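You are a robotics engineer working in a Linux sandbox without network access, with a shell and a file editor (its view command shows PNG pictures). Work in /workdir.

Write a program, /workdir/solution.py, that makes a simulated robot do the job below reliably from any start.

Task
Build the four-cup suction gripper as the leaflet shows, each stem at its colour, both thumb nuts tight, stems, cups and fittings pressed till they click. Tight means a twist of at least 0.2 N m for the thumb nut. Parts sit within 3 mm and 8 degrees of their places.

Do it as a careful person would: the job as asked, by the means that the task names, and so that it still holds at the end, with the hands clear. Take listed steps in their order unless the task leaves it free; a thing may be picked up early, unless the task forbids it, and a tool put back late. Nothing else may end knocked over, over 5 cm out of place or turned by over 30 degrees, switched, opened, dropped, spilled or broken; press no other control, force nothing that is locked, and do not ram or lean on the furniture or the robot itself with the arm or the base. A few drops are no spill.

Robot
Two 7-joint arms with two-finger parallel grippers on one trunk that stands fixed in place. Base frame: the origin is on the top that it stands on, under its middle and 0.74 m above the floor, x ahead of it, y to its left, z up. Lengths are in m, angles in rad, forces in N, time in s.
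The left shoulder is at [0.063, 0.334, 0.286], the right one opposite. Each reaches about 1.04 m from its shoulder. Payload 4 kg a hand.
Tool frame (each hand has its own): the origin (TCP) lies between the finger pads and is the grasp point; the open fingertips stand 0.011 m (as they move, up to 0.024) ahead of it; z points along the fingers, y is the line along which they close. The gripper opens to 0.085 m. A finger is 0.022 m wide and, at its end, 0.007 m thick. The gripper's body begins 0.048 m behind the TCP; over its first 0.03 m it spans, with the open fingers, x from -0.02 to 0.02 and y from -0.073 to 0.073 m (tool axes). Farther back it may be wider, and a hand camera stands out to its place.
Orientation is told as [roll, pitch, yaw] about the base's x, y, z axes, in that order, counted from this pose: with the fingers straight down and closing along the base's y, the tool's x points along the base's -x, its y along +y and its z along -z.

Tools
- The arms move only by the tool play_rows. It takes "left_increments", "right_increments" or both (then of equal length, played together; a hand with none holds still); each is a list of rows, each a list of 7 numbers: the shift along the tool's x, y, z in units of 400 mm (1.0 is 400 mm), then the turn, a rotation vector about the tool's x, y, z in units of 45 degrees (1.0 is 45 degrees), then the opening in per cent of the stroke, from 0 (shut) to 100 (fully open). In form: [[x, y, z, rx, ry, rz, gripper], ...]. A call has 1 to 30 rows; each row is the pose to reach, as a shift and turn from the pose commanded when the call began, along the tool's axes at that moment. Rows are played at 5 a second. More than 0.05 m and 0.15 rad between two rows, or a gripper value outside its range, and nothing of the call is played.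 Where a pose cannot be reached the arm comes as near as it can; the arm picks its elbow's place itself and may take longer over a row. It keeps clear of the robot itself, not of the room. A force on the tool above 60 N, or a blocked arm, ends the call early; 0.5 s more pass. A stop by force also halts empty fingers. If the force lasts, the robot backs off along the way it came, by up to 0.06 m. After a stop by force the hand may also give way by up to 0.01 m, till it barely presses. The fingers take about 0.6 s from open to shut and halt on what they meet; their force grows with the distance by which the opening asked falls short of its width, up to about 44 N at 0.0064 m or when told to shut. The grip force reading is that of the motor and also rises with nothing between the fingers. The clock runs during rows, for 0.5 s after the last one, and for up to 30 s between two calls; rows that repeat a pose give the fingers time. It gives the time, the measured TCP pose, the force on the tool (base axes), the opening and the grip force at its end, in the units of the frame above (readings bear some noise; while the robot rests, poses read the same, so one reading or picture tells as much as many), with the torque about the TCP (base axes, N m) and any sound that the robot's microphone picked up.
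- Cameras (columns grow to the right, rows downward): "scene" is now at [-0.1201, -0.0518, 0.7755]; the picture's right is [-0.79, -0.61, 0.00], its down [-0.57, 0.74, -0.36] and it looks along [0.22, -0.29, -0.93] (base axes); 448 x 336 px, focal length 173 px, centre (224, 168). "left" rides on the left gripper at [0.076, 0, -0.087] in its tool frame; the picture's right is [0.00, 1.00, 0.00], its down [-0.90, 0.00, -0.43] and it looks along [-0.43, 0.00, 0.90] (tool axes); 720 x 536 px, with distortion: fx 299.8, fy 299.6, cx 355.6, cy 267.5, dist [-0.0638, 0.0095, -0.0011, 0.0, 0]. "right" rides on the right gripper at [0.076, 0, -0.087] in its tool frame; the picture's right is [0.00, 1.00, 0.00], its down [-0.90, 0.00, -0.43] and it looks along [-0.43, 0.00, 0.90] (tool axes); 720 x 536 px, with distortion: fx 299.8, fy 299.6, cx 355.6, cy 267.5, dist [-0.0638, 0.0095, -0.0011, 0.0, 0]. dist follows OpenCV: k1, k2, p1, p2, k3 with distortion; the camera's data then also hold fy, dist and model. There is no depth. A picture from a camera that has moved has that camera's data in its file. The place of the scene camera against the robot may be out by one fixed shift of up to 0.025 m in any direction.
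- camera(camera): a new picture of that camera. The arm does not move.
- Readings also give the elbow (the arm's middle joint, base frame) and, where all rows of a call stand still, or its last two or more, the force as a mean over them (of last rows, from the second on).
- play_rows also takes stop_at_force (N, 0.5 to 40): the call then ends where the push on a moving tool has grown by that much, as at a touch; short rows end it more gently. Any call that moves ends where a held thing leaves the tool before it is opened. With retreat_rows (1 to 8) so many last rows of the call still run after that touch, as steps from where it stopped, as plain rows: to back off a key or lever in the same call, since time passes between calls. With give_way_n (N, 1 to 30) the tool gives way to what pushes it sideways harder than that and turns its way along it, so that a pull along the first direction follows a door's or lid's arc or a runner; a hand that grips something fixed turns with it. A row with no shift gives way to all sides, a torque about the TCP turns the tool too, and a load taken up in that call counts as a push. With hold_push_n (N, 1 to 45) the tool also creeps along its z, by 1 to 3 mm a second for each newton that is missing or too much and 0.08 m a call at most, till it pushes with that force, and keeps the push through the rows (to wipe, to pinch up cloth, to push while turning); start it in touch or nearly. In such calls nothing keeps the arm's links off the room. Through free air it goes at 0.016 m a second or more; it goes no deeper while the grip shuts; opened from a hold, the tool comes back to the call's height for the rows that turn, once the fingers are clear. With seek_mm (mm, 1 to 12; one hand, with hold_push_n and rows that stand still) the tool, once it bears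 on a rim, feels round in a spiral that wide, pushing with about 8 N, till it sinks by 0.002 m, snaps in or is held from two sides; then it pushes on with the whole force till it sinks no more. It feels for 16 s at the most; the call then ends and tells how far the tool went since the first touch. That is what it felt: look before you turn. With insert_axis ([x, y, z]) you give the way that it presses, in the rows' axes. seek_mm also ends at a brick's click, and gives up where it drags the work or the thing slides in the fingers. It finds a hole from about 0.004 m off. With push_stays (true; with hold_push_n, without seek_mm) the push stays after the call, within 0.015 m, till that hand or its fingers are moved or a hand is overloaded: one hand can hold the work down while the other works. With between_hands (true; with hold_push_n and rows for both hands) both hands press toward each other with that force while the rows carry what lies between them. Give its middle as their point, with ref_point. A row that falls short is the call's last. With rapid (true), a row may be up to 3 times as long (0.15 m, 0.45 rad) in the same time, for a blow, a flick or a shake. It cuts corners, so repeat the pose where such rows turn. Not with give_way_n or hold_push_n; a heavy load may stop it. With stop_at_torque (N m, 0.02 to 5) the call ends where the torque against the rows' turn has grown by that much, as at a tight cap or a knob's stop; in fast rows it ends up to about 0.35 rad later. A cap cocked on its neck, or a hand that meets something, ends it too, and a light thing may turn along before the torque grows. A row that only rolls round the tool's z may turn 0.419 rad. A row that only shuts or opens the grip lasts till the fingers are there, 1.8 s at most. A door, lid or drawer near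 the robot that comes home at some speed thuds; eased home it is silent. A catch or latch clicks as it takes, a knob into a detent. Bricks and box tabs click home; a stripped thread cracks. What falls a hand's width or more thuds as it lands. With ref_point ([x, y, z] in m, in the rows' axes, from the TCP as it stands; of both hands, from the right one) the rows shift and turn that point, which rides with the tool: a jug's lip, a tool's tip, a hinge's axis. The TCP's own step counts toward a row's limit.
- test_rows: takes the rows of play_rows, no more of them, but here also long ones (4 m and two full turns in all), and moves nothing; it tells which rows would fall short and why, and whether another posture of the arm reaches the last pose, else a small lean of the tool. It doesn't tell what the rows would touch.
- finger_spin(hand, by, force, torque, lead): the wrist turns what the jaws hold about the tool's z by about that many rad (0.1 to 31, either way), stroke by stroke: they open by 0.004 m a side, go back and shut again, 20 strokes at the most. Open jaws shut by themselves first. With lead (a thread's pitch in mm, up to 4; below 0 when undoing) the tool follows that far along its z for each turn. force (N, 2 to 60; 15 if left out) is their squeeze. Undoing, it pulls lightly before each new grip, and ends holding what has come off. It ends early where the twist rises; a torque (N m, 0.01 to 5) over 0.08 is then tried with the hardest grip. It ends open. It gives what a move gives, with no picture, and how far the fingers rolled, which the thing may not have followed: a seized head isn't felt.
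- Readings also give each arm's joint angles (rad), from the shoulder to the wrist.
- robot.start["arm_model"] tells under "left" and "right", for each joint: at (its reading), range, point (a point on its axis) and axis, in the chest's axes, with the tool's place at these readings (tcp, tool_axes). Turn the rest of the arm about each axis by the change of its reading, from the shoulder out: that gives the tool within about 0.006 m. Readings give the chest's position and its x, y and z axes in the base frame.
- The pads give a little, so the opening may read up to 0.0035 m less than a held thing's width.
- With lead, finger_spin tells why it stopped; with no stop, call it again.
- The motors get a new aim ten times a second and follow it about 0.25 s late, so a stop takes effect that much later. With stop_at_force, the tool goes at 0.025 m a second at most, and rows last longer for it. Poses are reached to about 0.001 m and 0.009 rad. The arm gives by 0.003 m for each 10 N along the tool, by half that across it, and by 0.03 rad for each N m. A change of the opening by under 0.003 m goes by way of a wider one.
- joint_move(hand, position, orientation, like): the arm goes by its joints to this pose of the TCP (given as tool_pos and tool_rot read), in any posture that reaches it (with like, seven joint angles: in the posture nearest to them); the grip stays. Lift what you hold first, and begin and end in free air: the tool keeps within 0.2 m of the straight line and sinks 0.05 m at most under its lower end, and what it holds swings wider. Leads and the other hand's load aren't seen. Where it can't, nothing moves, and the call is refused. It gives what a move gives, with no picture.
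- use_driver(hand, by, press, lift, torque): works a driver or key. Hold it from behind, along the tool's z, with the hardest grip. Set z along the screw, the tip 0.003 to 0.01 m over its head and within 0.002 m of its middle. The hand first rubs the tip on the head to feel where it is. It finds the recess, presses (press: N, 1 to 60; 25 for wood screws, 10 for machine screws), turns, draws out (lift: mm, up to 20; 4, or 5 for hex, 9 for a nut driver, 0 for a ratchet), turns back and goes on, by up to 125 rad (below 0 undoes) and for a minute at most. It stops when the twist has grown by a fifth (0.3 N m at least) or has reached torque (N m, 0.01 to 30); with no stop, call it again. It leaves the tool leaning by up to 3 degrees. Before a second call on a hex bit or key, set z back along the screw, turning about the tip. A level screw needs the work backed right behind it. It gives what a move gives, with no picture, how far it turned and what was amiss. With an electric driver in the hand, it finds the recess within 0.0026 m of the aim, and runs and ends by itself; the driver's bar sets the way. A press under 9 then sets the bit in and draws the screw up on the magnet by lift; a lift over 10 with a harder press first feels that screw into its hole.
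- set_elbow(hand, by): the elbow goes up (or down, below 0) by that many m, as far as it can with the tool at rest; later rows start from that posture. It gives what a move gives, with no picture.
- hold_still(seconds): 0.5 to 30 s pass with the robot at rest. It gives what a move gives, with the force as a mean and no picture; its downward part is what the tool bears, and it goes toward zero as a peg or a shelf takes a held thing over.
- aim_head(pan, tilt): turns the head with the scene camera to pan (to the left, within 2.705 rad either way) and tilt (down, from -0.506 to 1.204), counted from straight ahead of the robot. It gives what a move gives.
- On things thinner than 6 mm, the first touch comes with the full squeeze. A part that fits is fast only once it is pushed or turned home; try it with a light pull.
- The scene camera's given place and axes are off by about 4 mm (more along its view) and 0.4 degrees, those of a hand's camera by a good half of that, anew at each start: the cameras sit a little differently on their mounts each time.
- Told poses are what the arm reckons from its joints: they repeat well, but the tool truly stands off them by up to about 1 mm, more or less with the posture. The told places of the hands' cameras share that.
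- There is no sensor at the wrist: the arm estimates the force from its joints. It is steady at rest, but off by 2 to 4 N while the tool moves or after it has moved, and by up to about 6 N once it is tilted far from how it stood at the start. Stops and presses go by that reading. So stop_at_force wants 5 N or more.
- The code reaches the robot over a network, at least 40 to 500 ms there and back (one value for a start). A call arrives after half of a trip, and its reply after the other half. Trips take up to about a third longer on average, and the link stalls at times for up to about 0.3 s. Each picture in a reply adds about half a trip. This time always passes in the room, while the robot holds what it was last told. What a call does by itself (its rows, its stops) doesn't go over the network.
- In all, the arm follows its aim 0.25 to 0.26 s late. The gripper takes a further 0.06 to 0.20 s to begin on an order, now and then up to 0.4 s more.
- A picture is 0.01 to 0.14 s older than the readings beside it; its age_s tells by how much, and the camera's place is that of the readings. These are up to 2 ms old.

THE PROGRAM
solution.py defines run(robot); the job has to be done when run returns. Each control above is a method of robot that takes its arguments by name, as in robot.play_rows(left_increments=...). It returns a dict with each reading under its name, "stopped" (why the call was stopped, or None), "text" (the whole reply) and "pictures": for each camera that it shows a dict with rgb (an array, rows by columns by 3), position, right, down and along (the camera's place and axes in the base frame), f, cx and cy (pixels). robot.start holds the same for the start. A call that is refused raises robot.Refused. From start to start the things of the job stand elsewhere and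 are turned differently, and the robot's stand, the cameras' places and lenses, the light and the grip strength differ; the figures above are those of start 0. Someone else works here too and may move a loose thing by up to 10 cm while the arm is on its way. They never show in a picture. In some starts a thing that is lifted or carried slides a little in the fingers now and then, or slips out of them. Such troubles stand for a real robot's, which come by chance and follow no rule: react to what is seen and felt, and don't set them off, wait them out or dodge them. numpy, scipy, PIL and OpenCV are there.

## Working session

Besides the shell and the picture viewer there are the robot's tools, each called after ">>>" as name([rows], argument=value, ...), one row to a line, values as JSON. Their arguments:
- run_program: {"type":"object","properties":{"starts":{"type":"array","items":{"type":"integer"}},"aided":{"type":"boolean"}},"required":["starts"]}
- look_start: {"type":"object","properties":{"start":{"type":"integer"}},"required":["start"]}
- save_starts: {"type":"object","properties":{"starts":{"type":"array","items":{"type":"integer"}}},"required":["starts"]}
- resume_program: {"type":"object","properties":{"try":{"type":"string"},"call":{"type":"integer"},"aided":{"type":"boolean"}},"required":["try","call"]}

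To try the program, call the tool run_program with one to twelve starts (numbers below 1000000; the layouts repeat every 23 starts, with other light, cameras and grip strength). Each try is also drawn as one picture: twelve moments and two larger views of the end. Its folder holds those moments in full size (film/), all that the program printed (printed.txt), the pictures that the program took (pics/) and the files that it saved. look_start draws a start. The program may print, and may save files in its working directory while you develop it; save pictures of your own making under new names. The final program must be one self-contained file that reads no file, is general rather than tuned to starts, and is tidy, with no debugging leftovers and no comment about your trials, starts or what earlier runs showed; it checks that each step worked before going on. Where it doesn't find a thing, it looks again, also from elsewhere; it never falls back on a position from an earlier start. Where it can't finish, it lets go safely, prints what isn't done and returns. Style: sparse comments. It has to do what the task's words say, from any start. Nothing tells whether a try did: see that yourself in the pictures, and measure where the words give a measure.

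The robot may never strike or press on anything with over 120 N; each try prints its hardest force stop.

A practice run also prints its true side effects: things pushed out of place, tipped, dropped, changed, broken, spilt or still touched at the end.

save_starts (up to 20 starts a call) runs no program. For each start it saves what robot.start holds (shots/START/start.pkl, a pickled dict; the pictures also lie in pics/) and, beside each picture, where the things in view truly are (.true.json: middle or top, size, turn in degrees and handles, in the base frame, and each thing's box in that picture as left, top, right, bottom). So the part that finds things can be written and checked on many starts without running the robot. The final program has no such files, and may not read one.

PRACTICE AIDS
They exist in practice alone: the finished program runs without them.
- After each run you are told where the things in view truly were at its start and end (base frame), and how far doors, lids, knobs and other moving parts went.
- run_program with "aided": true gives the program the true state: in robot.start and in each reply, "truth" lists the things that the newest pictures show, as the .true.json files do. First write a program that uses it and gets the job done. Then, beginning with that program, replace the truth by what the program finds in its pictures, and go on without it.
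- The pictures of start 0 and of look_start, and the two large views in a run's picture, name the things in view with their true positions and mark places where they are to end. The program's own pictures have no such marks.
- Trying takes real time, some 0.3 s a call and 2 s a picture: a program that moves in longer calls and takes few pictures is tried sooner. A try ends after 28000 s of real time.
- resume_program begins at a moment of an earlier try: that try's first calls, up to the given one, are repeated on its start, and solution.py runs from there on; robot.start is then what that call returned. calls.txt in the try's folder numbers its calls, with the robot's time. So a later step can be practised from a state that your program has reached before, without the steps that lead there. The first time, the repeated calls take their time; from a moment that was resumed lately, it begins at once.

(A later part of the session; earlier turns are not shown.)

```bash
cd /workdir && cat src/i_job.py
```

```text
# ---------------------------------------------------------------- the job

WORK_X = 0.312
HELPER_REST = tool_at((0.45, 0.4, 0.28), np.pi / 2)
ATTEMPTS = 14
NUT_TORQUE = 0.3
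NUT_STROKE = (4.7, 1.42)


class Job(Bench):
    def __init__(self, robot):
        super().__init__(robot)
        self.helper = Arm(self.link, "left")
        self.body_home, self.colours, self.heard = None, (), 0

    # ------------------------------------------------------------ getting ready

    def hunt(self, name, shape, level, point, single=False):
        for station, shots in self.rounds(np.array(point)):
            found = [entry for group in ([[shot] for shot in shots] if single else [shots])
                     for entry in find(shape, group, station, 0.3, level * MM)]
            merit, pose = max(found, key=lambda entry: entry[0], default=(0, None))
            if merit > PLAIN_MERIT:
                return pose, shots
        raise Trouble(f"the {name} is nowhere to be seen")

    def calibrate(self):
        """Finds how the camera sits on the hand from views all round the gasket and the plate."""
        eye, point = self.arm.eye, STATIONS[0]

        def adjust(sheets, reaches):
            def scene(v):
                return [Sight(shot, shape, pose @ flat(x, y, 0, yaw), camera=shot.tool @ eye.told @ frame(v[:3], v[3:6]))
                        for (shape, pose), (x, y, yaw) in zip(sheets, v[6:].reshape(-1, 3)) for shot in shots]

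            start = np.r_[(inverse(eye.told) @ eye.mount)[:3, 3], rotvec_of(inverse(eye.told) @ eye.mount), [0] * 3 * len(sheets)]
            values, _ = fit(scene, [2.5 * MM] * 3 + [0.005] * 3 + [5 * MM, 5 * MM, 0.03] * len(sheets), reaches, start)
            eye.mount = eye.told @ frame(values[:3], values[3:6])
            return scene(values)[0].pose

        for _ in range(3):
            eye.mount = eye.told
            gasket, shots = self.hunt(GASKET.name, GASKET.shape, GASKET.stands, point, single=True)
            point = gasket[:2, 3]
            for x, y, z, yaw in ((0, -0.04, 0.1, 250), (-0.03, -0.02, 0.09, 180), (0, 0.02, 0.1, 90)):
                self.go(self.arm.within_reach(tool_at((*point + (x, y), z), yaw * DEG)))
                shots.append(self.arm.look())
            gasket = adjust([(GASKET.shape, gasket)], (14, 10, 7, 5, 3, 2))
            plates = [(PLATE.shape, pose) for merit, pose in find(PLATE.shape, shots[-3:], point, 0.2, PLATE.stands * MM)
                      if merit > PLAIN_MERIT]
            gasket = adjust([(GASKET.shape, gasket)] + plates[:1], (3, 2, 1.5, 1.5))
            if min(merit_of(GASKET.shape, gasket, [shot]) for shot in shots) > PLAIN_MERIT:
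                return point, shots
        raise Trouble("the pictures of the gasket do not agree")

    def list_parts(self, point, shots, board, counts):
        for kind, count in counts:
            found = find(kind.shape, shots, point, 0.24, kind.stands * MM, self.things())
            relief = self.relief()
            poses = [pose for merit, pose in found if merit > PLAIN_MERIT and not relief.heights(pose[:3, 3])][:count]
            self.parts += [Part(kind, pose) for pose in poses]
            self.parts += [Part(kind, flat(*point), known=False) for _ in range(count - len(poses))]
        self.boards += [(board, pose) for _, pose in find(board, shots, point, 0.15, 0, self.things())[:1]]

    def survey(self):
        self.helper.move(HELPER_REST)
        point, shots = self.calibrate()
        self.list_parts(point, shots[:4], SHEET_BOARD, ((GASKET, 1), (PLATE, 1), (NUT, 2), (PLUG, 4)))
        self.find_body(STATIONS[1])
        self.body_home = self.body
        board, shots = self.hunt("second board", RACK_BOARD, 0, STATIONS[2])
        self.list_parts(board[:2, 3], shots, RACK_BOARD,
                        [(CUP, 4)] + [(kind, 1) for kind in (*STEMS.values(), SENSOR, COUPLER, SILENCER)])

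    def find_body(self, point):
        """Finds the body afresh, by its top layer; the lettering on its flange tells which way round it lies."""
        shape, top = self.layers()[-1] if self.body is not None else (BODY, frame())
        pose, shots = self.hunt("gripper body", shape, top[2, 3] / MM, point)
        body = at_height(pose, 0)

        def lettering(pose):
            strip = np.mgrid[-130:130:1.0, -47:-34:1.0, FLANGE_TOP:FLANGE_TOP + 1].reshape(3, -1).T * MM
            total = 0
            for shot in shots:
                seen = strip[~BODY.hides(strip, apply(inverse(pose), shot.camera[:3, 3]))]
                pixels = shot.project(apply(pose, seen))
                along = unit(shot.project(apply(pose, seen + (MM, 0, 0))) - pixels)
                total += (ramp(edge_strength(shot, pixels, along), FAINT_EDGE, CLEAR_EDGE) * sample(shot.free, pixels)).sum()
            return total

        ways = (body, body @ flat(0, 0, 0, np.pi))
        self.move_body(max(ways, key=lettering if self.body is None else lambda pose: pose[:, 0] @ self.body[:, 0]))

    def layers(self):
        return [(BODY, self.body)] + [part.thing for part in self.parts if part.mounted and not part.kind.shape.round]

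    def move_body(self, pose):
        for part in self.parts:
            if part.mounted:
                part.pose = pose @ inverse(self.body) @ part.pose
        self.body = pose

    def follow_body(self, shot, reaches=(5, 3, 2, 1.5)):
        """Corrects the body's pose from a picture; tells whether it was still there."""
        others = [thing for thing in self.things() if thing[0].round and apart(thing[1], self.body) < 0.2]
        if self.load:
            others.append((self.load.kind.shape, shot.tool @ self.hold.pose))

        def scene(v):
            moved = [(shape, self.body @ flat(*v) @ inverse(self.body) @ pose) for shape, pose in self.layers()]
            return [Sight(shot, *layer, others + [other for other in moved if other is not layer]) for layer in moved]

        values, share = fit(scene, (3 * MM, 3 * MM, 0.01 * MM, 0.02), reaches)
        if share > PLAIN_MERIT:
            self.move_body(at_height(self.body @ flat(*values), 0))
        return share > PLAIN_MERIT

    def draw_body_out(self):
        """Where the body lies too close to the right shoulder to be worked on, the left hand slides it forward."""
        helper, lean = self.helper, 0.44
        between = np.mean([pose[1, 3] for _, pose in self.boards])
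        for attempt in itertools.count():
            (x, y), skew = self.body[:2, 3], wrap(2 * yaw_of(self.body) - np.pi) / 2
            if -0.007 < x - WORK_X < 0.025 and abs(skew) < 8 * DEG:
                return
            if attempt == 4 or any(part.mounted and part.kind in FITTINGS for part in self.parts):
                raise Trouble("the body could not be brought within reach")
            self.go(tool_at((0.22, -0.72, VIEW_HEIGHT), np.pi))
            hold = tool_at((0, np.clip(self.arm.shoulder[1] + 0.045 + 0.01 * attempt - y, 0.005, 0.04), 0.04), np.pi / 2, lean)
            grip = flat(x, y, 0, skew) @ hold
            helper.move(shifted(grip, (0.1, 0.2, 0.17)), shifted(grip, (0.03, 0.055, 0.1)), backed(grip, 0.06), rest=1)
            if self.follow_body(helper.look(), (9, 6, 3, 2, 1.5)) and helper.creep(grip, 10) < 6 * MM:
                helper.set_grip(0)
                if abs(helper.opening / MM - BODY_WIDTH) < 4:
                    helper.move(flat(WORK_X + 0.004, between, 0.001) @ hold, step=0.008, rest=3, free=False)
                helper.set_grip(STROKE)
            for _ in range(2):
                lifted = at_height(helper.aim, max(helper.aim[2, 3], 0.11))
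                if not helper.move(lifted, shifted(lifted, (0.05, 0.15, 0.09)), HELPER_REST)["stopped"]:
                    break
            self.find_body((WORK_X, between))

    def get_ready(self):
        self.survey()
        self.draw_body_out()

    # ------------------------------------------------------------ any part

    def install(self, kind, port, finish):
        """Brings the nearest part of a kind to its place; finish() makes it fast there and checks it."""
        part = min((part for part in self.parts if part.kind is kind and not part.mounted),
                   key=lambda part: apart(part.pose, self.body) + (not part.known))
        part.port, finished = port, 0
        for _ in range(ATTEMPTS):
            try:
                if self.load and len(part.failed) > 1:
                    self.set_down()
                if not self.load:
                    if not part.known:
                        self.seek(part)
                    if not self.on_place(part) or kind in FITTINGS or finished > 1 + 2 * (kind is NUT):
                        self.draw_body_out()
                        self.take(part)
                        finished = 0
                if self.load and not self.offer(part):
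                    self.set_down()
                    continue
                finished += 1
                finish(part)
                part.pose, part.mounted, part.known = self.place(part, kind.seated), True, True
                return
            except Mishap as mishap:
                print(f"{kind.name}: {mishap}; trying again")
                self.recover(part)
        raise Trouble(f"the {kind.name} could not be fitted")

    def recover(self, part):
        arm = self.arm
        if self.load and (arm.opening < 0.004 or arm.read("grip_force") < 2):
            lost = arm.aim @ self.hold.pose
            part.pose, self.load = shifted(lost, (part.pose - lost)[:3, 3].clip(-0.05, 0.05)), None
        if self.load:
            part.failed.append(arm.aim)
            arm.creep(raised(arm.aim, 0.025), 12)
        else:
            if arm.read("grip_force") > 2 or arm.aim[2, 3] < 0.13:
                self.let_go()
            part.known = False

    def on_place(self, part):
        kind = part.kind
        offset = inverse(self.place(part, 0)) @ part.pose
        x, y, foot = (apply(offset, kind.shape.middle) - kind.shape.middle) / MM
        aligned = kind.shape.round or offset[0, 0] > 0.99 or kind is GASKET and offset[0, 0] < -0.99
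        return np.hypot(x, y) < 3 and kind.seated - 4 < foot < kind.lowered + 2 and tilt_of(offset) < 20 * DEG and aligned

    def seek(self, part):
        """Looks for a loose part where it may be and, unless it shows plainly there, all along the table."""
        best = (0.8 * PLAIN_MERIT, None, ())
        for station, shots in self.rounds(part.pose[:3, 3]):
            if norm(station - self.body[:2, 3]) < 0.17:
                if not any(map(self.follow_body, shots)):
                    self.find_body(self.body[:2, 3])
                if part.kind is PLUG and self.fell_into_pocket(part, shots):
                    return
            best = max(best, self.spot(part, shots, station, 0.3), key=lambda entry: entry[0])
            if best[0] > part.kind.sure:
                break
        merit, pose, shots = best
        if pose is None:
            raise Trouble(f"the {part.kind.name} is nowhere to be seen")
        if apart_flat(pose, shots[0].tool) > 0.13:
            closer = self.spot(part, self.views(pose[:3, 3]), pose[:3, 3], 0.06)
            merit, pose, shots = closer if closer[0] > 0.8 * merit else best
        self.settle(part, pose, shots)

    def aim_at_place(self, part, tool):
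        """Looks at the load over its place; returns the tool pose that brings it in, if there is one."""
        kind, before = part.kind, self.hold
        hover = raised(tool, (kind.entry - kind.lowered + 20) * MM)
        self.go(hover if kind.shape.round else self.arm.within_reach(shifted(hover, (-0.055, 0, 0.02))))
        shot = self.arm.look()
        self.measure_hold(shot)
        if not self.follow_body(shot):
            self.find_body(self.body[:2, 3])
        seats = same_poses(kind, self.place(part, kind.lowered))
        aimed = max(seats @ inverse(self.hold.pose), key=lambda pose: pose[:3, 1] @ tool[:3, 1])
        if apart(aimed, tool) < 8 * MM and abs(self.hold.askew - before.askew) < 4 * DEG:
            return aimed
        return stance(self.arm, self.relief(), self.hold, seats, tool)

    def offer(self, part):
        """Carries the load to its place and lowers it in, unless it has to be gripped anew for that."""
        arm, kind = self.arm, part.kind
        depth = (kind.entry - kind.lowered) * MM
        tool = stance(arm, self.relief(), self.hold, same_poses(kind, self.place(part, kind.lowered)), arm.aim)
        for ahead, aside in ((0, 0), (0, 0), (1, 0), (-1, 0), (0, 1), (0, -1)):
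            if tool is not None:
                tool = self.aim_at_place(part, tool)
            if tool is None:
                return False
            goal = shifted(tool, (ahead * MM, aside * MM, 0))
            if apart_flat(arm.aim, goal) > 0.01 or norm(rotvec_of(inverse(arm.aim) @ goal)) > 0.1:
                self.go(raised(goal, depth + 0.015))
            self.check_load(arm.move(raised(goal, depth + 0.012), raised(goal, depth + 0.003), step=0.008, rest=1))
            self.heard = len(self.link.sounds)
            short = arm.creep(goal, 10 if kind in FITTINGS else 6, 0.0015 if kind.shape.round else 0.003)
            self.check_load(self.link.state)
            if short < (max(depth - 0.003, 0.002) if kind.shape.round else 0.008):
                return True
            self.check_load(arm.move(raised(goal, depth + 0.01), step=0.006))
        raise Mishap("it does not go in")

    def look_at_place(self, part):
        top = self.place(part, part.kind.seated)[:3, 3] + 2 * part.kind.shape.middle
        self.go(self.arm.within_reach(tool_at(top + UP * 0.085, np.pi if part.kind.shape.round else np.pi / 2)), STROKE)
        return self.arm.look()

    def check_seated(self, part):
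        shape, part.pose = part.kind.shape, self.place(part, part.kind.seated)
        for closely in (False, True):
            shots = self.views(part.pose[:3, 3]) if closely else [self.look_at_place(part)]
            self.follow_body(shots[len(shots) // 2])
            seat, others = self.place(part, part.kind.seated), self.things(part)
            pose, _ = refine(shape, seat, shots, LOOSE / 3, others)
            points = [shape.middle] if shape.round else shape.hull
            if merit_of(shape, pose, shots, others) > 0.8 * PLAIN_MERIT and abs(apply(pose - seat, points)).max() < 2.2 * MM:
                return
        raise Mishap("it does not sit in its place")

    # ------------------------------------------------------------ plugs, gasket and plate

    def pocket_filled(self, port, shots):
        """A plug shows as an evenly bright disc, an empty pocket is shaded."""
        disc = apply(self.body, (np.mgrid[-5:6, -5:6, :1].reshape(3, -1).T + (port, 0, BODY_TOP)) * MM)
        values = np.concatenate([sample(shot.hsv[2], pixels)[sample(shot.free, pixels) > 0.99]
                                 for shot in shots for pixels in [shot.project(disc)]])
        return len(values) > 60 and np.percentile(values, 25) > 0.8

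    def fell_into_pocket(self, part, shots):
        taken = [other.port for other in self.parts if other.kind is PLUG and other.mounted]
        for port in set(PORTS) - set(taken):
            if self.pocket_filled(port, shots):
                part.port = port
                part.pose, part.known = self.place(part, PLUG.seated), True
                return True
        return False

    def drop_plug(self, part):
        if self.load:
            self.let_go()
        part.pose = self.place(part, PLUG.seated)
        if not self.pocket_filled(part.port, [self.look_at_place(part)]):
            raise Mishap("it is not in its pocket")

    def lay_sheet(self, part):
        if self.load:
            self.let_go(14)
        self.check_seated(part)

    def fit_plugs(self):
        for _ in PORTS:
            taken = [part.port for part in self.parts if part.mounted]
            self.install(PLUG, max(set(PORTS) - set(taken)), self.drop_plug)

    def fit_gasket(self):
        self.install(GASKET, 0, self.lay_sheet)

    def fit_plate(self):
        self.install(PLATE, 0, self.lay_sheet)
        shots = self.views(self.body[:3, 3], (-1.1, 0))
        marks = [apply(self.body, (np.mgrid[-9:10, -4:5, :1].reshape(3, -1).T + (port, MARK_Y, PLATE_TOP)) * MM) for port in PORTS]
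        shares = {colour: [sum(sample(shot.coloured(colour) * shot.free, shot.project(mark)).mean() for shot in shots)
                           for mark in marks] for colour in STEMS}
        self.colours = max(itertools.permutations(STEMS), key=lambda order: sum(shares[c][k] for k, c in enumerate(order)))

    # ------------------------------------------------------------ thumb nuts

    def tighten_nut(self, part):
        """Screws the nut down stroke by stroke until two strokes running have met the torque."""
        arm, hold = self.arm, usual_hold(NUT)
        first, last = NUT_STROKE

        def tool(foot, yaw):
            return flat(*self.place(part, foot)[:3, 3], yaw) @ inverse(hold.pose)

        if self.load:
            self.let_go(10)
        foot, turned, stops = np.clip(part.pose[2, 3] / MM, NUT.seated, THREAD_TOP), 0, 0
        self.go(tool(STUD_TOP + 25, first), (NUT.width + 9) * MM)
        if arm.creep(tool(foot, first), 8) > 2 * MM:
            raise Mishap("the fingers met something")
        while stops < 2 and turned < 58:
            self.squeeze(part, NUT.width)
            if abs(arm.opening / MM - NUT.width) > 3:
                raise Mishap("it is not on its stud")
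            yaws = np.linspace(first, last, 9 if foot > NUT.seated + 1 and not stops else 19)[1:]
            feet = (foot - (first - yaws) * THREAD_PITCH / (2 * np.pi)).clip(NUT.seated)
            push = {} if turned else {"hold_push_n": 5}
            reply = arm.play([*map(tool, feet, yaws)], free=False, stop_at_torque=NUT_TORQUE, **push)
            stroke = wrap(first - yaw_of(arm.pose) - 2) + 2
            stops = 0 if "torque" not in (reply["stopped"] or "") else 1 if stroke > 0.3 else stops + 1
            foot, turned = max(foot - stroke * THREAD_PITCH / (2 * np.pi), NUT.seated), turned + max(stroke, 1)
            arm.set_grip((NUT.width + 9) * MM)
            if stops < 2:
                arm.play([tool(foot, yaw) for yaw in np.linspace(first - stroke, first, int(abs(stroke) / 0.4) + 2)], rapid=True)
        self.let_go()
        part.pose = self.place(part, NUT.seated)
        if stops < 2:
            raise Mishap("it does not get tight")
        self.check_seated(part)

    def fit_nuts(self):
        for stud in STUDS[::-1]:
            self.install(NUT, stud, self.tighten_nut)

    # ------------------------------------------------------------ parts that click

    def clicked(self):
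        sounds = [sound for sound, _ in self.link.sounds[self.heard:]]
        return sounds[-1:] == ["snap"]

    def press(self, start, depths, most):
        """Goes down step by step until a click, or until the push has grown by the most that is allowed."""
        arm = self.arm
        arm.move(start, step=0.003, rest=1, free=False)
        rest = arm.force[2]
        for depth in depths:
            if self.clicked() or arm.force[2] - rest > most:
                break
            arm.move(raised(start, -depth * MM), free=False)
        return self.clicked()

    def press_fitting(self, part):
        arm = self.arm
        start = raised(arm.aim, part.kind.lowered * MM - (arm.aim @ self.hold.pose)[2, 3])
        if not self.press(start, np.arange(1.5, 8, 0.8), 18):
            raise Mishap("it does not click")
        self.let_go()

    def press_again(self, part):
        """Draws a fitting up a little and clicks it in anew; a stem with a cup on is taken from the side."""
        arm, kind = self.arm, part.kind
        cups = [cup for cup in self.parts if cup.kind is CUP and cup.mounted and cup.port == part.port]
        hold = hold_at((0, 0, 31), kind.width, 5, -0.9) if cups else usual_hold(kind)
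        tool = stance(arm, self.relief(part, *cups), hold, same_poses(kind, part.pose))
        if tool is None:
            raise Mishap("there is no room for the fingers")
        self.grasp(part, tool, kind.width, look=False)
        arm.move(raised(arm.aim, 0.005), step=0.002, free=False)
        self.heard = len(self.link.sounds)
        self.press_fitting(part)
        part.pose = self.place(part, kind.seated)

    def press_cup(self, part):
        """The cup is let go on its barb and pressed on its rim, so lightly that the stem under it stays fast."""
        arm, opening = self.arm, 0.021
        if self.load:
            self.let_go(8)
        else:
            self.heard = len(self.link.sounds)
        part.pose = self.place(part, CUP.seated)
        if any(sound == "snap" for sound, _ in self.link.sounds[self.heard:]):
            return
        rim = tool_at(part.pose[:3, 3] + UP * (CUP_HEIGHT * MM + finger_reach(opening)), np.pi)
        self.go(raised(rim, 0.022), opening)
        arm.creep(raised(rim, 0.005), 6, 0.004)
        self.press(raised(rim, 0.0025), np.arange(0.5, 5.1, 0.5), 7)
        arm.move(raised(rim, 0.02), step=0.01)
        if not any(sound == "snap" for sound, _ in self.link.sounds[self.heard:]):
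            raise Mishap("it does not click")

    def come_loose(self):
        """How many of the parts that clicked have been heard to let go again."""
        clicks = sum(1 if sound == "snap" else -1 for sound, _ in self.link.sounds)
        return sum(part.mounted and part.kind in (*FITTINGS, CUP) for part in self.parts) - clicks

    def click_in(self, kind, port):
        self.install(kind, port, self.press_cup if kind is CUP else self.press_fitting)
        if self.come_loose() <= 0:
            return
        where = [place for sound, place in self.link.sounds if sound == "pop"][-1]
        for part in sorted((part for part in self.parts if part.mounted and part.kind in FITTINGS),
                           key=lambda part: norm(part.pose[:2, 3] - where[:2])):
            if self.come_loose() > 0:
                print(f"something came loose: pressing the {part.kind.name} again")
                self.press_again(part)

    def fit_fittings(self):
        for kind, port in ((COUPLER, AIR_IN), (SENSOR, 0), (SILENCER, EXHAUST)):
            self.click_in(kind, port)

    def fit_stems(self):
        for colour, port in zip(self.colours, PORTS):
            self.click_in(STEMS[colour], port)

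    def fit_cups(self):
        for port in PORTS:
            self.click_in(CUP, port)

    # ------------------------------------------------------------ tidying up

    def push_body_back(self):
        """Two fingertips on its front slide the finished gripper back to where the body lay."""
        def pushing(body):
            body = body if body[1, 0] > 0 else body @ flat(0, 0, 0, np.pi)
            return backed(body @ tool_at((0, -BODY_WIDTH / 2 * MM - 0.009, 0.019), np.pi / 2, -0.6), finger_reach(STROKE))

        arm = self.arm
        self.go(shifted(pushing(self.body), (0.012, 0, 0.03)), STROKE)
        arm.creep(shifted(pushing(self.body), (0.006, 0, 0)), 8)
        home = shifted(self.body_home, (0.005, self.body[1, 3] - self.body_home[1, 3], 0))
        arm.move(pushing(home), step=0.005, free=False, stop_at_force=30)
        arm.move(shifted(arm.aim, (0.02, 0, 0.005)), shifted(arm.aim, (0.09, 0, 0.06)), shifted(arm.aim, (0.1, 0, 0.2)), step=0.025)
        arm.move(tool_at((0.36, home[1, 3], 0.24), np.pi))

    def give_up(self):
        try:
            if self.load:
                self.set_down()
        except Mishap:
            self.arm.creep(at_height(self.arm.aim, 0.025), 6)
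        self.let_go()


def run(robot):
    job = Job(robot)
    steps = [("finding the parts", job.get_ready), ("filter plugs", job.fit_plugs), ("gasket", job.fit_gasket),
             ("port plate", job.fit_plate), ("thumb nuts", job.fit_nuts), ("fittings", job.fit_fittings),
             ("stems", job.fit_stems), ("cups", job.fit_cups), ("putting the gripper back", job.push_body_back)]
    for number, (_, step) in enumerate(steps):
        try:
            step()
        except (Trouble, Mishap, robot.Refused) as reason:
            print(f"Stopped: {reason}. Not done: {', '.join(name for name, _ in steps[number:])}.")
            job.give_up()
            return
    print("The gripper is built.")
```

```bash
cd /workdir && cat src/e_arm.py src/h_hand.py
```

```text
# ---------------------------------------------------------------- arms

STROKE = 0.085
SCATTER = np.diag(np.repeat((0.4 * MM, 0.0015), 3) ** 2)
UPPER_ARM, FOREARM, HAND = 0.421, 0.314, 0.31


class Link:
    """The robot, its latest readings, and the clicks that it heard with the right hand's place at the time."""

    def __init__(self, robot):
        self.robot, self.state, self.sounds = robot, robot.start, []

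    def call(self, name, **arguments):
        reply = getattr(self.robot, name)(**arguments)
        if "clock" in reply:
            self.state = reply
            self.sounds += [(sound, np.array(reply["right_tool_pos"]))
                            for sound in re.findall("snap|pop", reply.get("heard") or "")]
        return reply


def cut_short(reply):
    return bool(reply["stopped"]) or "out of reach" in reply["text"]


class Arm:
    def __init__(self, link, hand):
        self.link, self.hand = link, hand
        self.lose_aim()
        self.grip = STROKE
        self.shoulder = np.add(link.state["arm_model"][hand]["point"][1], link.state["chest position"])
        self.eye = Eye(link.state["pictures"][hand], self.pose)

    def read(self, name):
        return self.link.state[f"{self.hand}_{name}"]

    @property
    def pose(self):
        roll, pitch, yaw = self.read("tool_rot")
        return tool_at(self.read("tool_pos"), yaw, pitch, roll)

    @property
    def opening(self):
        return self.read("opening")

    @property
    def force(self):
        return np.array(self.read("ft_force"))

    def play(self, poses, free=True, grip=None, **options):
        """One row for each pose; a new grip sets in once the hand is under way."""
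        rows = []
        for number, pose in enumerate(poses):
            if grip is not None and number == min(3, len(poses) - 1):
                self.grip = grip
            step = inverse(self.aim) @ pose
            rows.append([*(step[:3, 3] / 0.4), *(rotvec_of(step) / (np.pi / 4)), 100 * ramp(self.grip, 0, STROKE)])
        reply = self.link.call("play_rows", **{f"{self.hand}_increments": np.array(rows).tolist()}, **options)
        if cut_short(reply) or "hold_push_n" in options:
            self.lose_aim()
        else:
            self.follow_aim(poses[-1], free)
        return reply

    def lose_aim(self):
        self.aim, self.doubt = self.pose, np.diag(np.repeat((2 * MM, 0.01), 3) ** 2)

    def follow_aim(self, aim, free):
        """Rows count from the commanded pose, which is not told: filter it from the readings in free air."""
        lever = np.eye(6)
        lever[:3, 3:] = np.cross(np.eye(3), self.aim[:3, 3] - aim[:3, 3])
        self.aim, self.doubt = aim, lever @ self.doubt @ lever.T + SCATTER / 100
        if free:
            error = np.r_[self.pose[:3, 3] - aim[:3, 3], rotvec_of(self.pose @ inverse(aim))]
            weight = np.linalg.inv(self.doubt + SCATTER)
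            if error @ weight @ error > 40:
                return self.lose_aim()
            change = self.doubt @ weight @ error
            self.doubt = self.doubt - self.doubt @ weight @ self.doubt
            self.aim = frame(aim[:3, 3] + change[:3], change[3:]) @ shifted(aim, -aim[:3, 3])

    def path(self, goals, step, turn=0.14):
        poses, here = [], self.aim
        for goal in goals:
            shift, spin = goal[:3, 3] - here[:3, 3], rotvec_of(inverse(here) @ goal)
            count = int(max(norm(shift) / step, norm(spin) / turn)) + 1
            poses += [shifted(here, shift * k) @ frame(rotvec=spin * k) for k in np.arange(1, count + 1) / count]
            here = goal
        return poses

    def move(self, *goals, step=0.045, rest=0, **options):
        poses = self.path(goals, step) + [goals[-1]] * rest
        while len(poses) > 28:
            reply = self.play(poses[:24], **{**options, "free": False})
            poses = poses[24:]
            if cut_short(reply):
                return reply
        return self.play(poses, **options)

    def creep(self, goal, force, step=0.005):
        """Moves until the goal or a touch that holds up a second time. Returns how far it stayed short."""
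        short = np.inf
        for _ in range(6):
            if not cut_short(self.move(goal, step=step, free=False, stop_at_force=force)):
                return 0.0
            before, short = short, apart(self.pose, goal)
            if short < 1.5 * MM or before - short < 1.5 * MM:
                break
        return short

    def posture(self, poses):
        """The wrist's distance from the shoulder, its bearing and its bend, and the hand's twist."""
        wrist = poses[..., :3, 3] - HAND * poses[..., :3, 2] - self.shoulder
        distance, out = np.linalg.norm(wrist, axis=-1), unit(wrist[..., :2])
        spread = (FOREARM ** 2 + distance ** 2 - UPPER_ARM ** 2) / (2 * FOREARM * distance)
        forearm = np.arcsin(spread.clip(-1, 1)) + np.arcsin(wrist[..., 2] / distance)
        lean = np.arctan2((poses[..., :2, 2] * out).sum(-1), -poses[..., 2, 2])
        bearing = np.arctan2(out[..., 1], out[..., 0])
        heading = np.arctan2(poses[..., 1, 0] + poses[..., 0, 1], poses[..., 0, 0] - poses[..., 1, 1])
        return distance, bearing, forearm - lean, wrap(heading - bearing)

    def cramped(self, poses):
        """The elbow is folded up, the wrist is straight, or the upper arm would have to lean back."""
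        distance, _, bend, _ = self.posture(poses)
        over = poses[..., :3, 3] - HAND * poses[..., :3, 2] - self.shoulder - UPPER_ARM * UP
        return (distance < 0.253) | (bend < 0.16) | (np.linalg.norm(over, axis=-1) < FOREARM + 0.02)

    def reaches(self, poses):
        distance, bearing, bend, twist = self.posture(poses)
        return ~self.cramped(poses) & (distance < 0.71) & (abs(bearing) < 1.7) & (bend < 1.9) & (abs(twist) < 2.4)

    def within_reach(self, pose):
        out = unit((pose[:3, 3] - self.shoulder) * (1, 1, 0))
        while self.cramped(pose) and norm(pose[:3, 3] - self.shoulder) < 0.6:
            pose = shifted(pose, 2 * MM * out)
        return pose

    def route(self, goal, count=120):
        """Close-set poses from here to the goal that stay out of the shoulder's way and keep the hand untwisted."""
        ends = np.array([self.aim, goal])
        _, bearing, _, twist = self.posture(ends)
        yaws = bearing + twist + np.pi
        numbers = [np.r_[end[:3, 3], rotvec_of(end @ inverse(tool_at((0, 0, 0), yaw))), yaw] for end, yaw in zip(ends, yaws)]
        between = [self.within_reach(frame(n[:3], n[3:6]) @ tool_at((0, 0, 0), n[6])) for n in np.linspace(*numbers, count)]
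        return np.array([self.aim, *between[1:-1], goal])

    def straighten(self):
        """Lifts the hand and brings the elbow back over the line from the shoulder to the wrist."""
        self.move(at_height(self.aim, max(self.aim[2, 3], 0.21)), step=0.03)
        _, bearing, _, twist = self.posture(self.aim)
        goal = self.within_reach(self.aim)
        try:
            self.link.call("joint_move", hand=self.hand, position=goal[:3, 3].tolist(), orientation=self.read("tool_rot"),
                           like=[float(bearing), 0.3, 0, 2.1, 0, 0.8, float(twist)])
        except self.link.robot.Refused as refusal:
            raise Mishap("the arm cannot be straightened") from refusal
        self.lose_aim()

    def set_grip(self, width):
        return self.play([self.aim], free=False, grip=width)

    def look(self):
        picture = self.link.call("camera", camera=self.hand)["pictures"][self.hand]
        return Shot(picture, self.eye, self.pose, self.opening)



# ---------------------------------------------------------------- looking, taking and carrying

STATIONS = [(0.24, y) for y in (-0.6, -0.3, 0.0, 0.22, -0.82)]
VIEW_HEIGHT = 0.16
PLAIN_MERIT = 0.3


@dataclass(eq=False)
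class Part:
    kind: Kind
    pose: np.ndarray
    known: bool = True      # the pose can be believed
    standing: bool = True   # upright, at a height that is known
    shots: tuple = ()       # the pictures that found it, if it is not standing
    port: float = 0.0       # its place along the body
    mounted: bool = False
    failed: list = field(default_factory=list)

    @property
    def thing(self):
        return self.kind.shape, self.pose


class Bench:
    """What is where on the table, and the right hand's ways to see it and move it."""

    def __init__(self, robot):
        self.link = Link(robot)
        self.arm = Arm(self.link, "right")
        self.body, self.boards, self.parts = None, [], []
        self.load = self.hold = self.taken = None

    def things(self, *but):
        body = [] if self.body is None else [(BODY, self.body)]
        return body + [part.thing for part in self.parts if part.known and part not in (self.load, *but)]

    def relief(self, *but):
        columns = [(COLUMN, flat(*self.arm.shoulder[:2] * side)) for side in ((1, 1), (0, 0), (1, -1))]
        return Relief(columns + self.boards + self.things(*but))

    def place(self, part, height):
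        return self.body @ flat(part.port * MM, 0, height * MM)

    def go(self, goal, grip=None):
        """Moves the hand to the goal over whatever is in the way, low and slow while it carries something."""
        arm = self.arm
        cloud = hand_cloud(*sorted((round(arm.opening / MM), round((grip or arm.opening) / MM))))
        clear, floor, step = 0.022, 0.06, 0.04
        if self.load:
            cloud = np.r_[cloud, apply(self.hold.pose, self.load.kind.shape.skin[::3])]
            clear, floor, step = 0.014, 0.035, 0.026
        relief = Relief(self.boards + self.things())
        if abs(arm.read("joint angles")[2]) > 1.6 and not self.load:
            arm.straighten()
        for _ in range(3):
            route = arm.route(goal)
            lowest = (cloud @ route[:, 2, :3].T).min(0) + route[:, 2, 3]
            height = route[:, 2, 3] + np.maximum(clear - relief.gaps(route, cloud, 12), floor - lowest).clip(0)
            moves = np.diff(route, axis=0)
            rows = np.r_[0, np.maximum(np.linalg.norm(moves[:, :2, 3], axis=1) / step,
                                       np.linalg.norm(moves[:, :3, :3], axis=(1, 2)) / 0.17).cumsum()]
            route[:, 2, 3] = (height - 0.022 * (abs(rows - rows[:, None]) - 1).clip(0)).max(1)
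            marks = np.linspace(0, rows[-1], int(rows[-1]) + 2)
            reply = arm.move(*route[abs(rows - marks[:, None]).argmin(1)], goal, step=0.048, rest=1, grip=grip)
            self.check_load(reply)
            if not cut_short(reply):
                return
            if not reply["stopped"]:
                arm.straighten()
            elif "left the tool" not in reply["stopped"]:
                self.check_load(arm.move(raised(arm.aim, 0.03), step=0.02))
                floor += 0.05
        raise Mishap("the hand did not get there")

    def check_load(self, reply):
        gone = self.arm.opening < 0.004 or self.arm.read("grip_force") < 2 or "left the tool" in (reply["stopped"] or "")
        if self.load and gone:
            raise Mishap("it slipped out of the fingers")

    def views(self, point, twists=(-1.1, 0, 1.1)):
        """Pictures from above a point, the hand turned another way for each."""
        arm, shots = self.arm, []
        bearing = np.arctan2(point[1] - arm.shoulder[1], point[0] - arm.shoulder[0])
        height = max(VIEW_HEIGHT, Relief(self.things()).heights(np.array(point), 80) + 0.055)
        for twist in twists if arm.posture(arm.aim)[3] < 0 else twists[::-1]:
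            self.go(arm.within_reach(tool_at((*point[:2], height), np.pi + 0.6 * bearing + twist)), None if self.load else STROKE)
            shots.append(arm.look())
        return shots

    def rounds(self, point):
        """Sets of pictures, each with the point that it shows: first round this one, then along the table."""
        point = np.clip(point[:2], (0.17, -0.85), (0.36, 0.25))
        for station in [point] + sorted(STATIONS, key=lambda station: norm(station - point)):
            yield np.array(station), self.views(station)

    def spot(self, part, shots, point, radius):
        """The likeliest (merit, pose, pictures) of a loose part, however it lies."""
        shape = part.kind.shape
        found = [(merit - 0.05 * sum(apart(tool, pose) < 0.06 for tool in part.failed[1:4]), pose, shots)
                 for merit, pose in find(shape, shots, point, radius, self.relief(part), self.things(part))]
        return max(found, key=lambda entry: entry[0], default=(0, None, shots))

    def settle(self, part, pose, shots):
        """Takes a pose from the pictures as the part's own, levelled if it stands on something known."""
        shape, others = part.kind.shape, self.things(part)
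        if part.kind is PLUG and pose[2, 2] < 0:
            pose = turned_over(pose, shape)
        part.pose, part.known, part.standing, part.shots = pose, True, False, tuple(shots)
        middle = apply(pose, shape.middle)
        foot = middle[2] - shape.middle[2]
        ground = np.percentile(self.relief(part).heights(apply(pose, shape.hull)), 60 if shape.round else 97)
        level = min(ground, part.kind.stands * MM, key=lambda z: abs(z - foot))
        if tilt_of(pose) < (22 if shape.round else 2.5) * DEG and abs(level - foot) < 4 * MM:
            upright, _ = refine(shape, flat(*middle[:2], level, yaw_of(pose)), shots, STANDING, others)
            if merit_of(shape, upright, shots, others) > 0.87 * merit_of(shape, pose, shots, others):
                part.pose, part.standing, part.shots = upright, True, ()

    def confirm(self, part, shot):
        """Corrects the part's pose from a close picture, if it is still there."""
        shape, others = part.kind.shape, self.things(part)
        pose, _ = refine(shape, part.pose, (shot, *part.shots), STANDING if part.standing else LOOSE, others)
        if merit_of(shape, pose, [shot], others) < 0.8 * PLAIN_MERIT:
            raise Mishap("it is not where it was")
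        change = pose @ inverse(part.pose)
        part.pose = pose
        return change

    def grasp(self, part, tool, width, look=True):
        """Comes in along the fingers and shuts them on the part."""
        arm, relief = self.arm, self.relief(part)
        opening = (width + (14 if relief.elbow_room(tool[None], width)[0] > 2 else 7)) * MM
        nearest = apply(inverse(tool) @ part.pose, part.kind.shape.skin)[:, 2].min()
        away = finger_reach(width * MM) - nearest
        part.failed.append(tool)
        self.go(backed(tool, away + 0.028), opening)
        if look:
            tool = self.confirm(part, arm.look()) @ tool
        arm.move(backed(tool, away + 0.016), step=0.015)
        short = arm.creep(tool, 7)
        if short > 3.5 * MM:
            raise Mishap("the fingers met something")
        if short:
            arm.move(raised(arm.aim, 0.5 * MM), free=False)
        self.squeeze(part, width)
        if abs(arm.opening / MM - width) > 4:
            raise Mishap("the fingers did not get hold of it")
        pose = inverse(arm.aim) @ part.pose
        pose[1, 3] -= apply(pose, part.kind.shape.middle)[1]
        if part.kind is PLUG and pose[2, 2] > 0.1:
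            pose = turned_over(pose, PLUG.shape)
        self.load, self.hold, self.taken = part, Hold(pose, width), pose
        part.failed.clear()

    def squeeze(self, part, width):
        self.arm.set_grip((width - 4.5) * MM if part.kind.soft else 0)

    def take(self, part):
        seats = same_poses(part.kind, self.place(part, part.kind.lowered))
        self.grasp(part, *plan_grasp(self.arm, self.relief(part), part.kind, part.pose, seats, part.failed))
        if self.arm.creep(raised(self.arm.aim, 0.02), 11) > 0.01:
            self.let_go()
            raise Mishap("it is caught on something")
        self.check_load(self.link.state)

    def let_go(self, wider=7):
        """Opens a little and backs out along the fingers."""
        arm, away = self.arm, 0.03
        if self.load:
            self.load.pose = arm.pose @ self.hold.pose
            away = finger_reach(arm.opening) - apply(self.hold.pose, self.load.kind.shape.skin)[:, 2].min() + 0.012
            arm.set_grip(max(arm.opening, (self.hold.width - 1) * MM) + wider * MM)
        elif arm.read("grip_force") > 2:
            arm.set_grip(arm.opening + wider * MM)
        self.load = self.hold = None
        goal = backed(arm.aim, away)
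        for _ in range(2):
            if not arm.move(goal, step=0.012)["stopped"]:
                break

    def measure_hold(self, shot):
        """Where the load sits in the fingers. One view leaves doubt, so a slide or a turn has to show plainly."""
        shape, before = self.load.kind.shape, self.taken
        pads = apply(inverse(before), (0, 0, finger_reach(shot.opening) - 0.007))

        def unlikely(v):
            return np.minimum(0.035 * (v[..., 0] / MM) ** 2, 0.15) + 9 * abs(v[..., 2]) + 0.7 * np.hypot(v[..., 3], v[..., 4])

        def fitted(slide, turn, start=None):
            return fit(lambda v: [Sight(shot, shape, shot.tool @ nudged(before, pads, v))],
                       (0.6 * MM, MM, slide, turn / 15, turn, 0.02), (4, 3, 2, 1.5), start)

        fits = [fitted(MM, 1e-3)]
        if fits[0][1] < 0.7 or abs(fits[0][0][:3]).max() > MM:
            grid = np.array(list(itertools.product(np.arange(-9, 10, 1.5) * MM, [0], np.arange(-3, 24, 1.5) * MM,
                                                   [0], np.arange(-8, 9) * 3 * MM / shape.radius, [0])))
            evidence = Evidence(shape, [shot])
            evidence.blur(2.2)
            scores = evidence.score(np.array([shot.tool @ nudged(before, pads, v) for v in grid]))
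            fits += [fitted(8 * MM, 1e-3, (0, 0, slide * MM, 0, 0, 0)) for slide in (0, 3, 6, 10)]
            fits += [fitted(8 * MM, 0.3, v) for v in grid[np.argsort(unlikely(grid) / 2 - scores)[:4]]]
        values, share = max(fits, key=lambda f: f[1] - min(unlikely(f[0]), 0.3))
        if share < 0.25:
            raise Mishap("it does not show in the fingers as it should")
        self.hold = Hold(nudged(before, pads, values), self.hold.width)

    def set_down(self):
        """Puts the load on a free spot or, if there is none, back where it was taken from."""
        part = self.load
        tool = plan_set_down(self.arm, self.relief(), part.kind, self.hold)
        if tool is None:
            tool = part.pose @ inverse(self.hold.pose)
        self.go(raised(tool, 0.025))
        self.arm.creep(raised(tool, -MM), 6, 0.003)
        self.let_go(14)
        part.known = False
```

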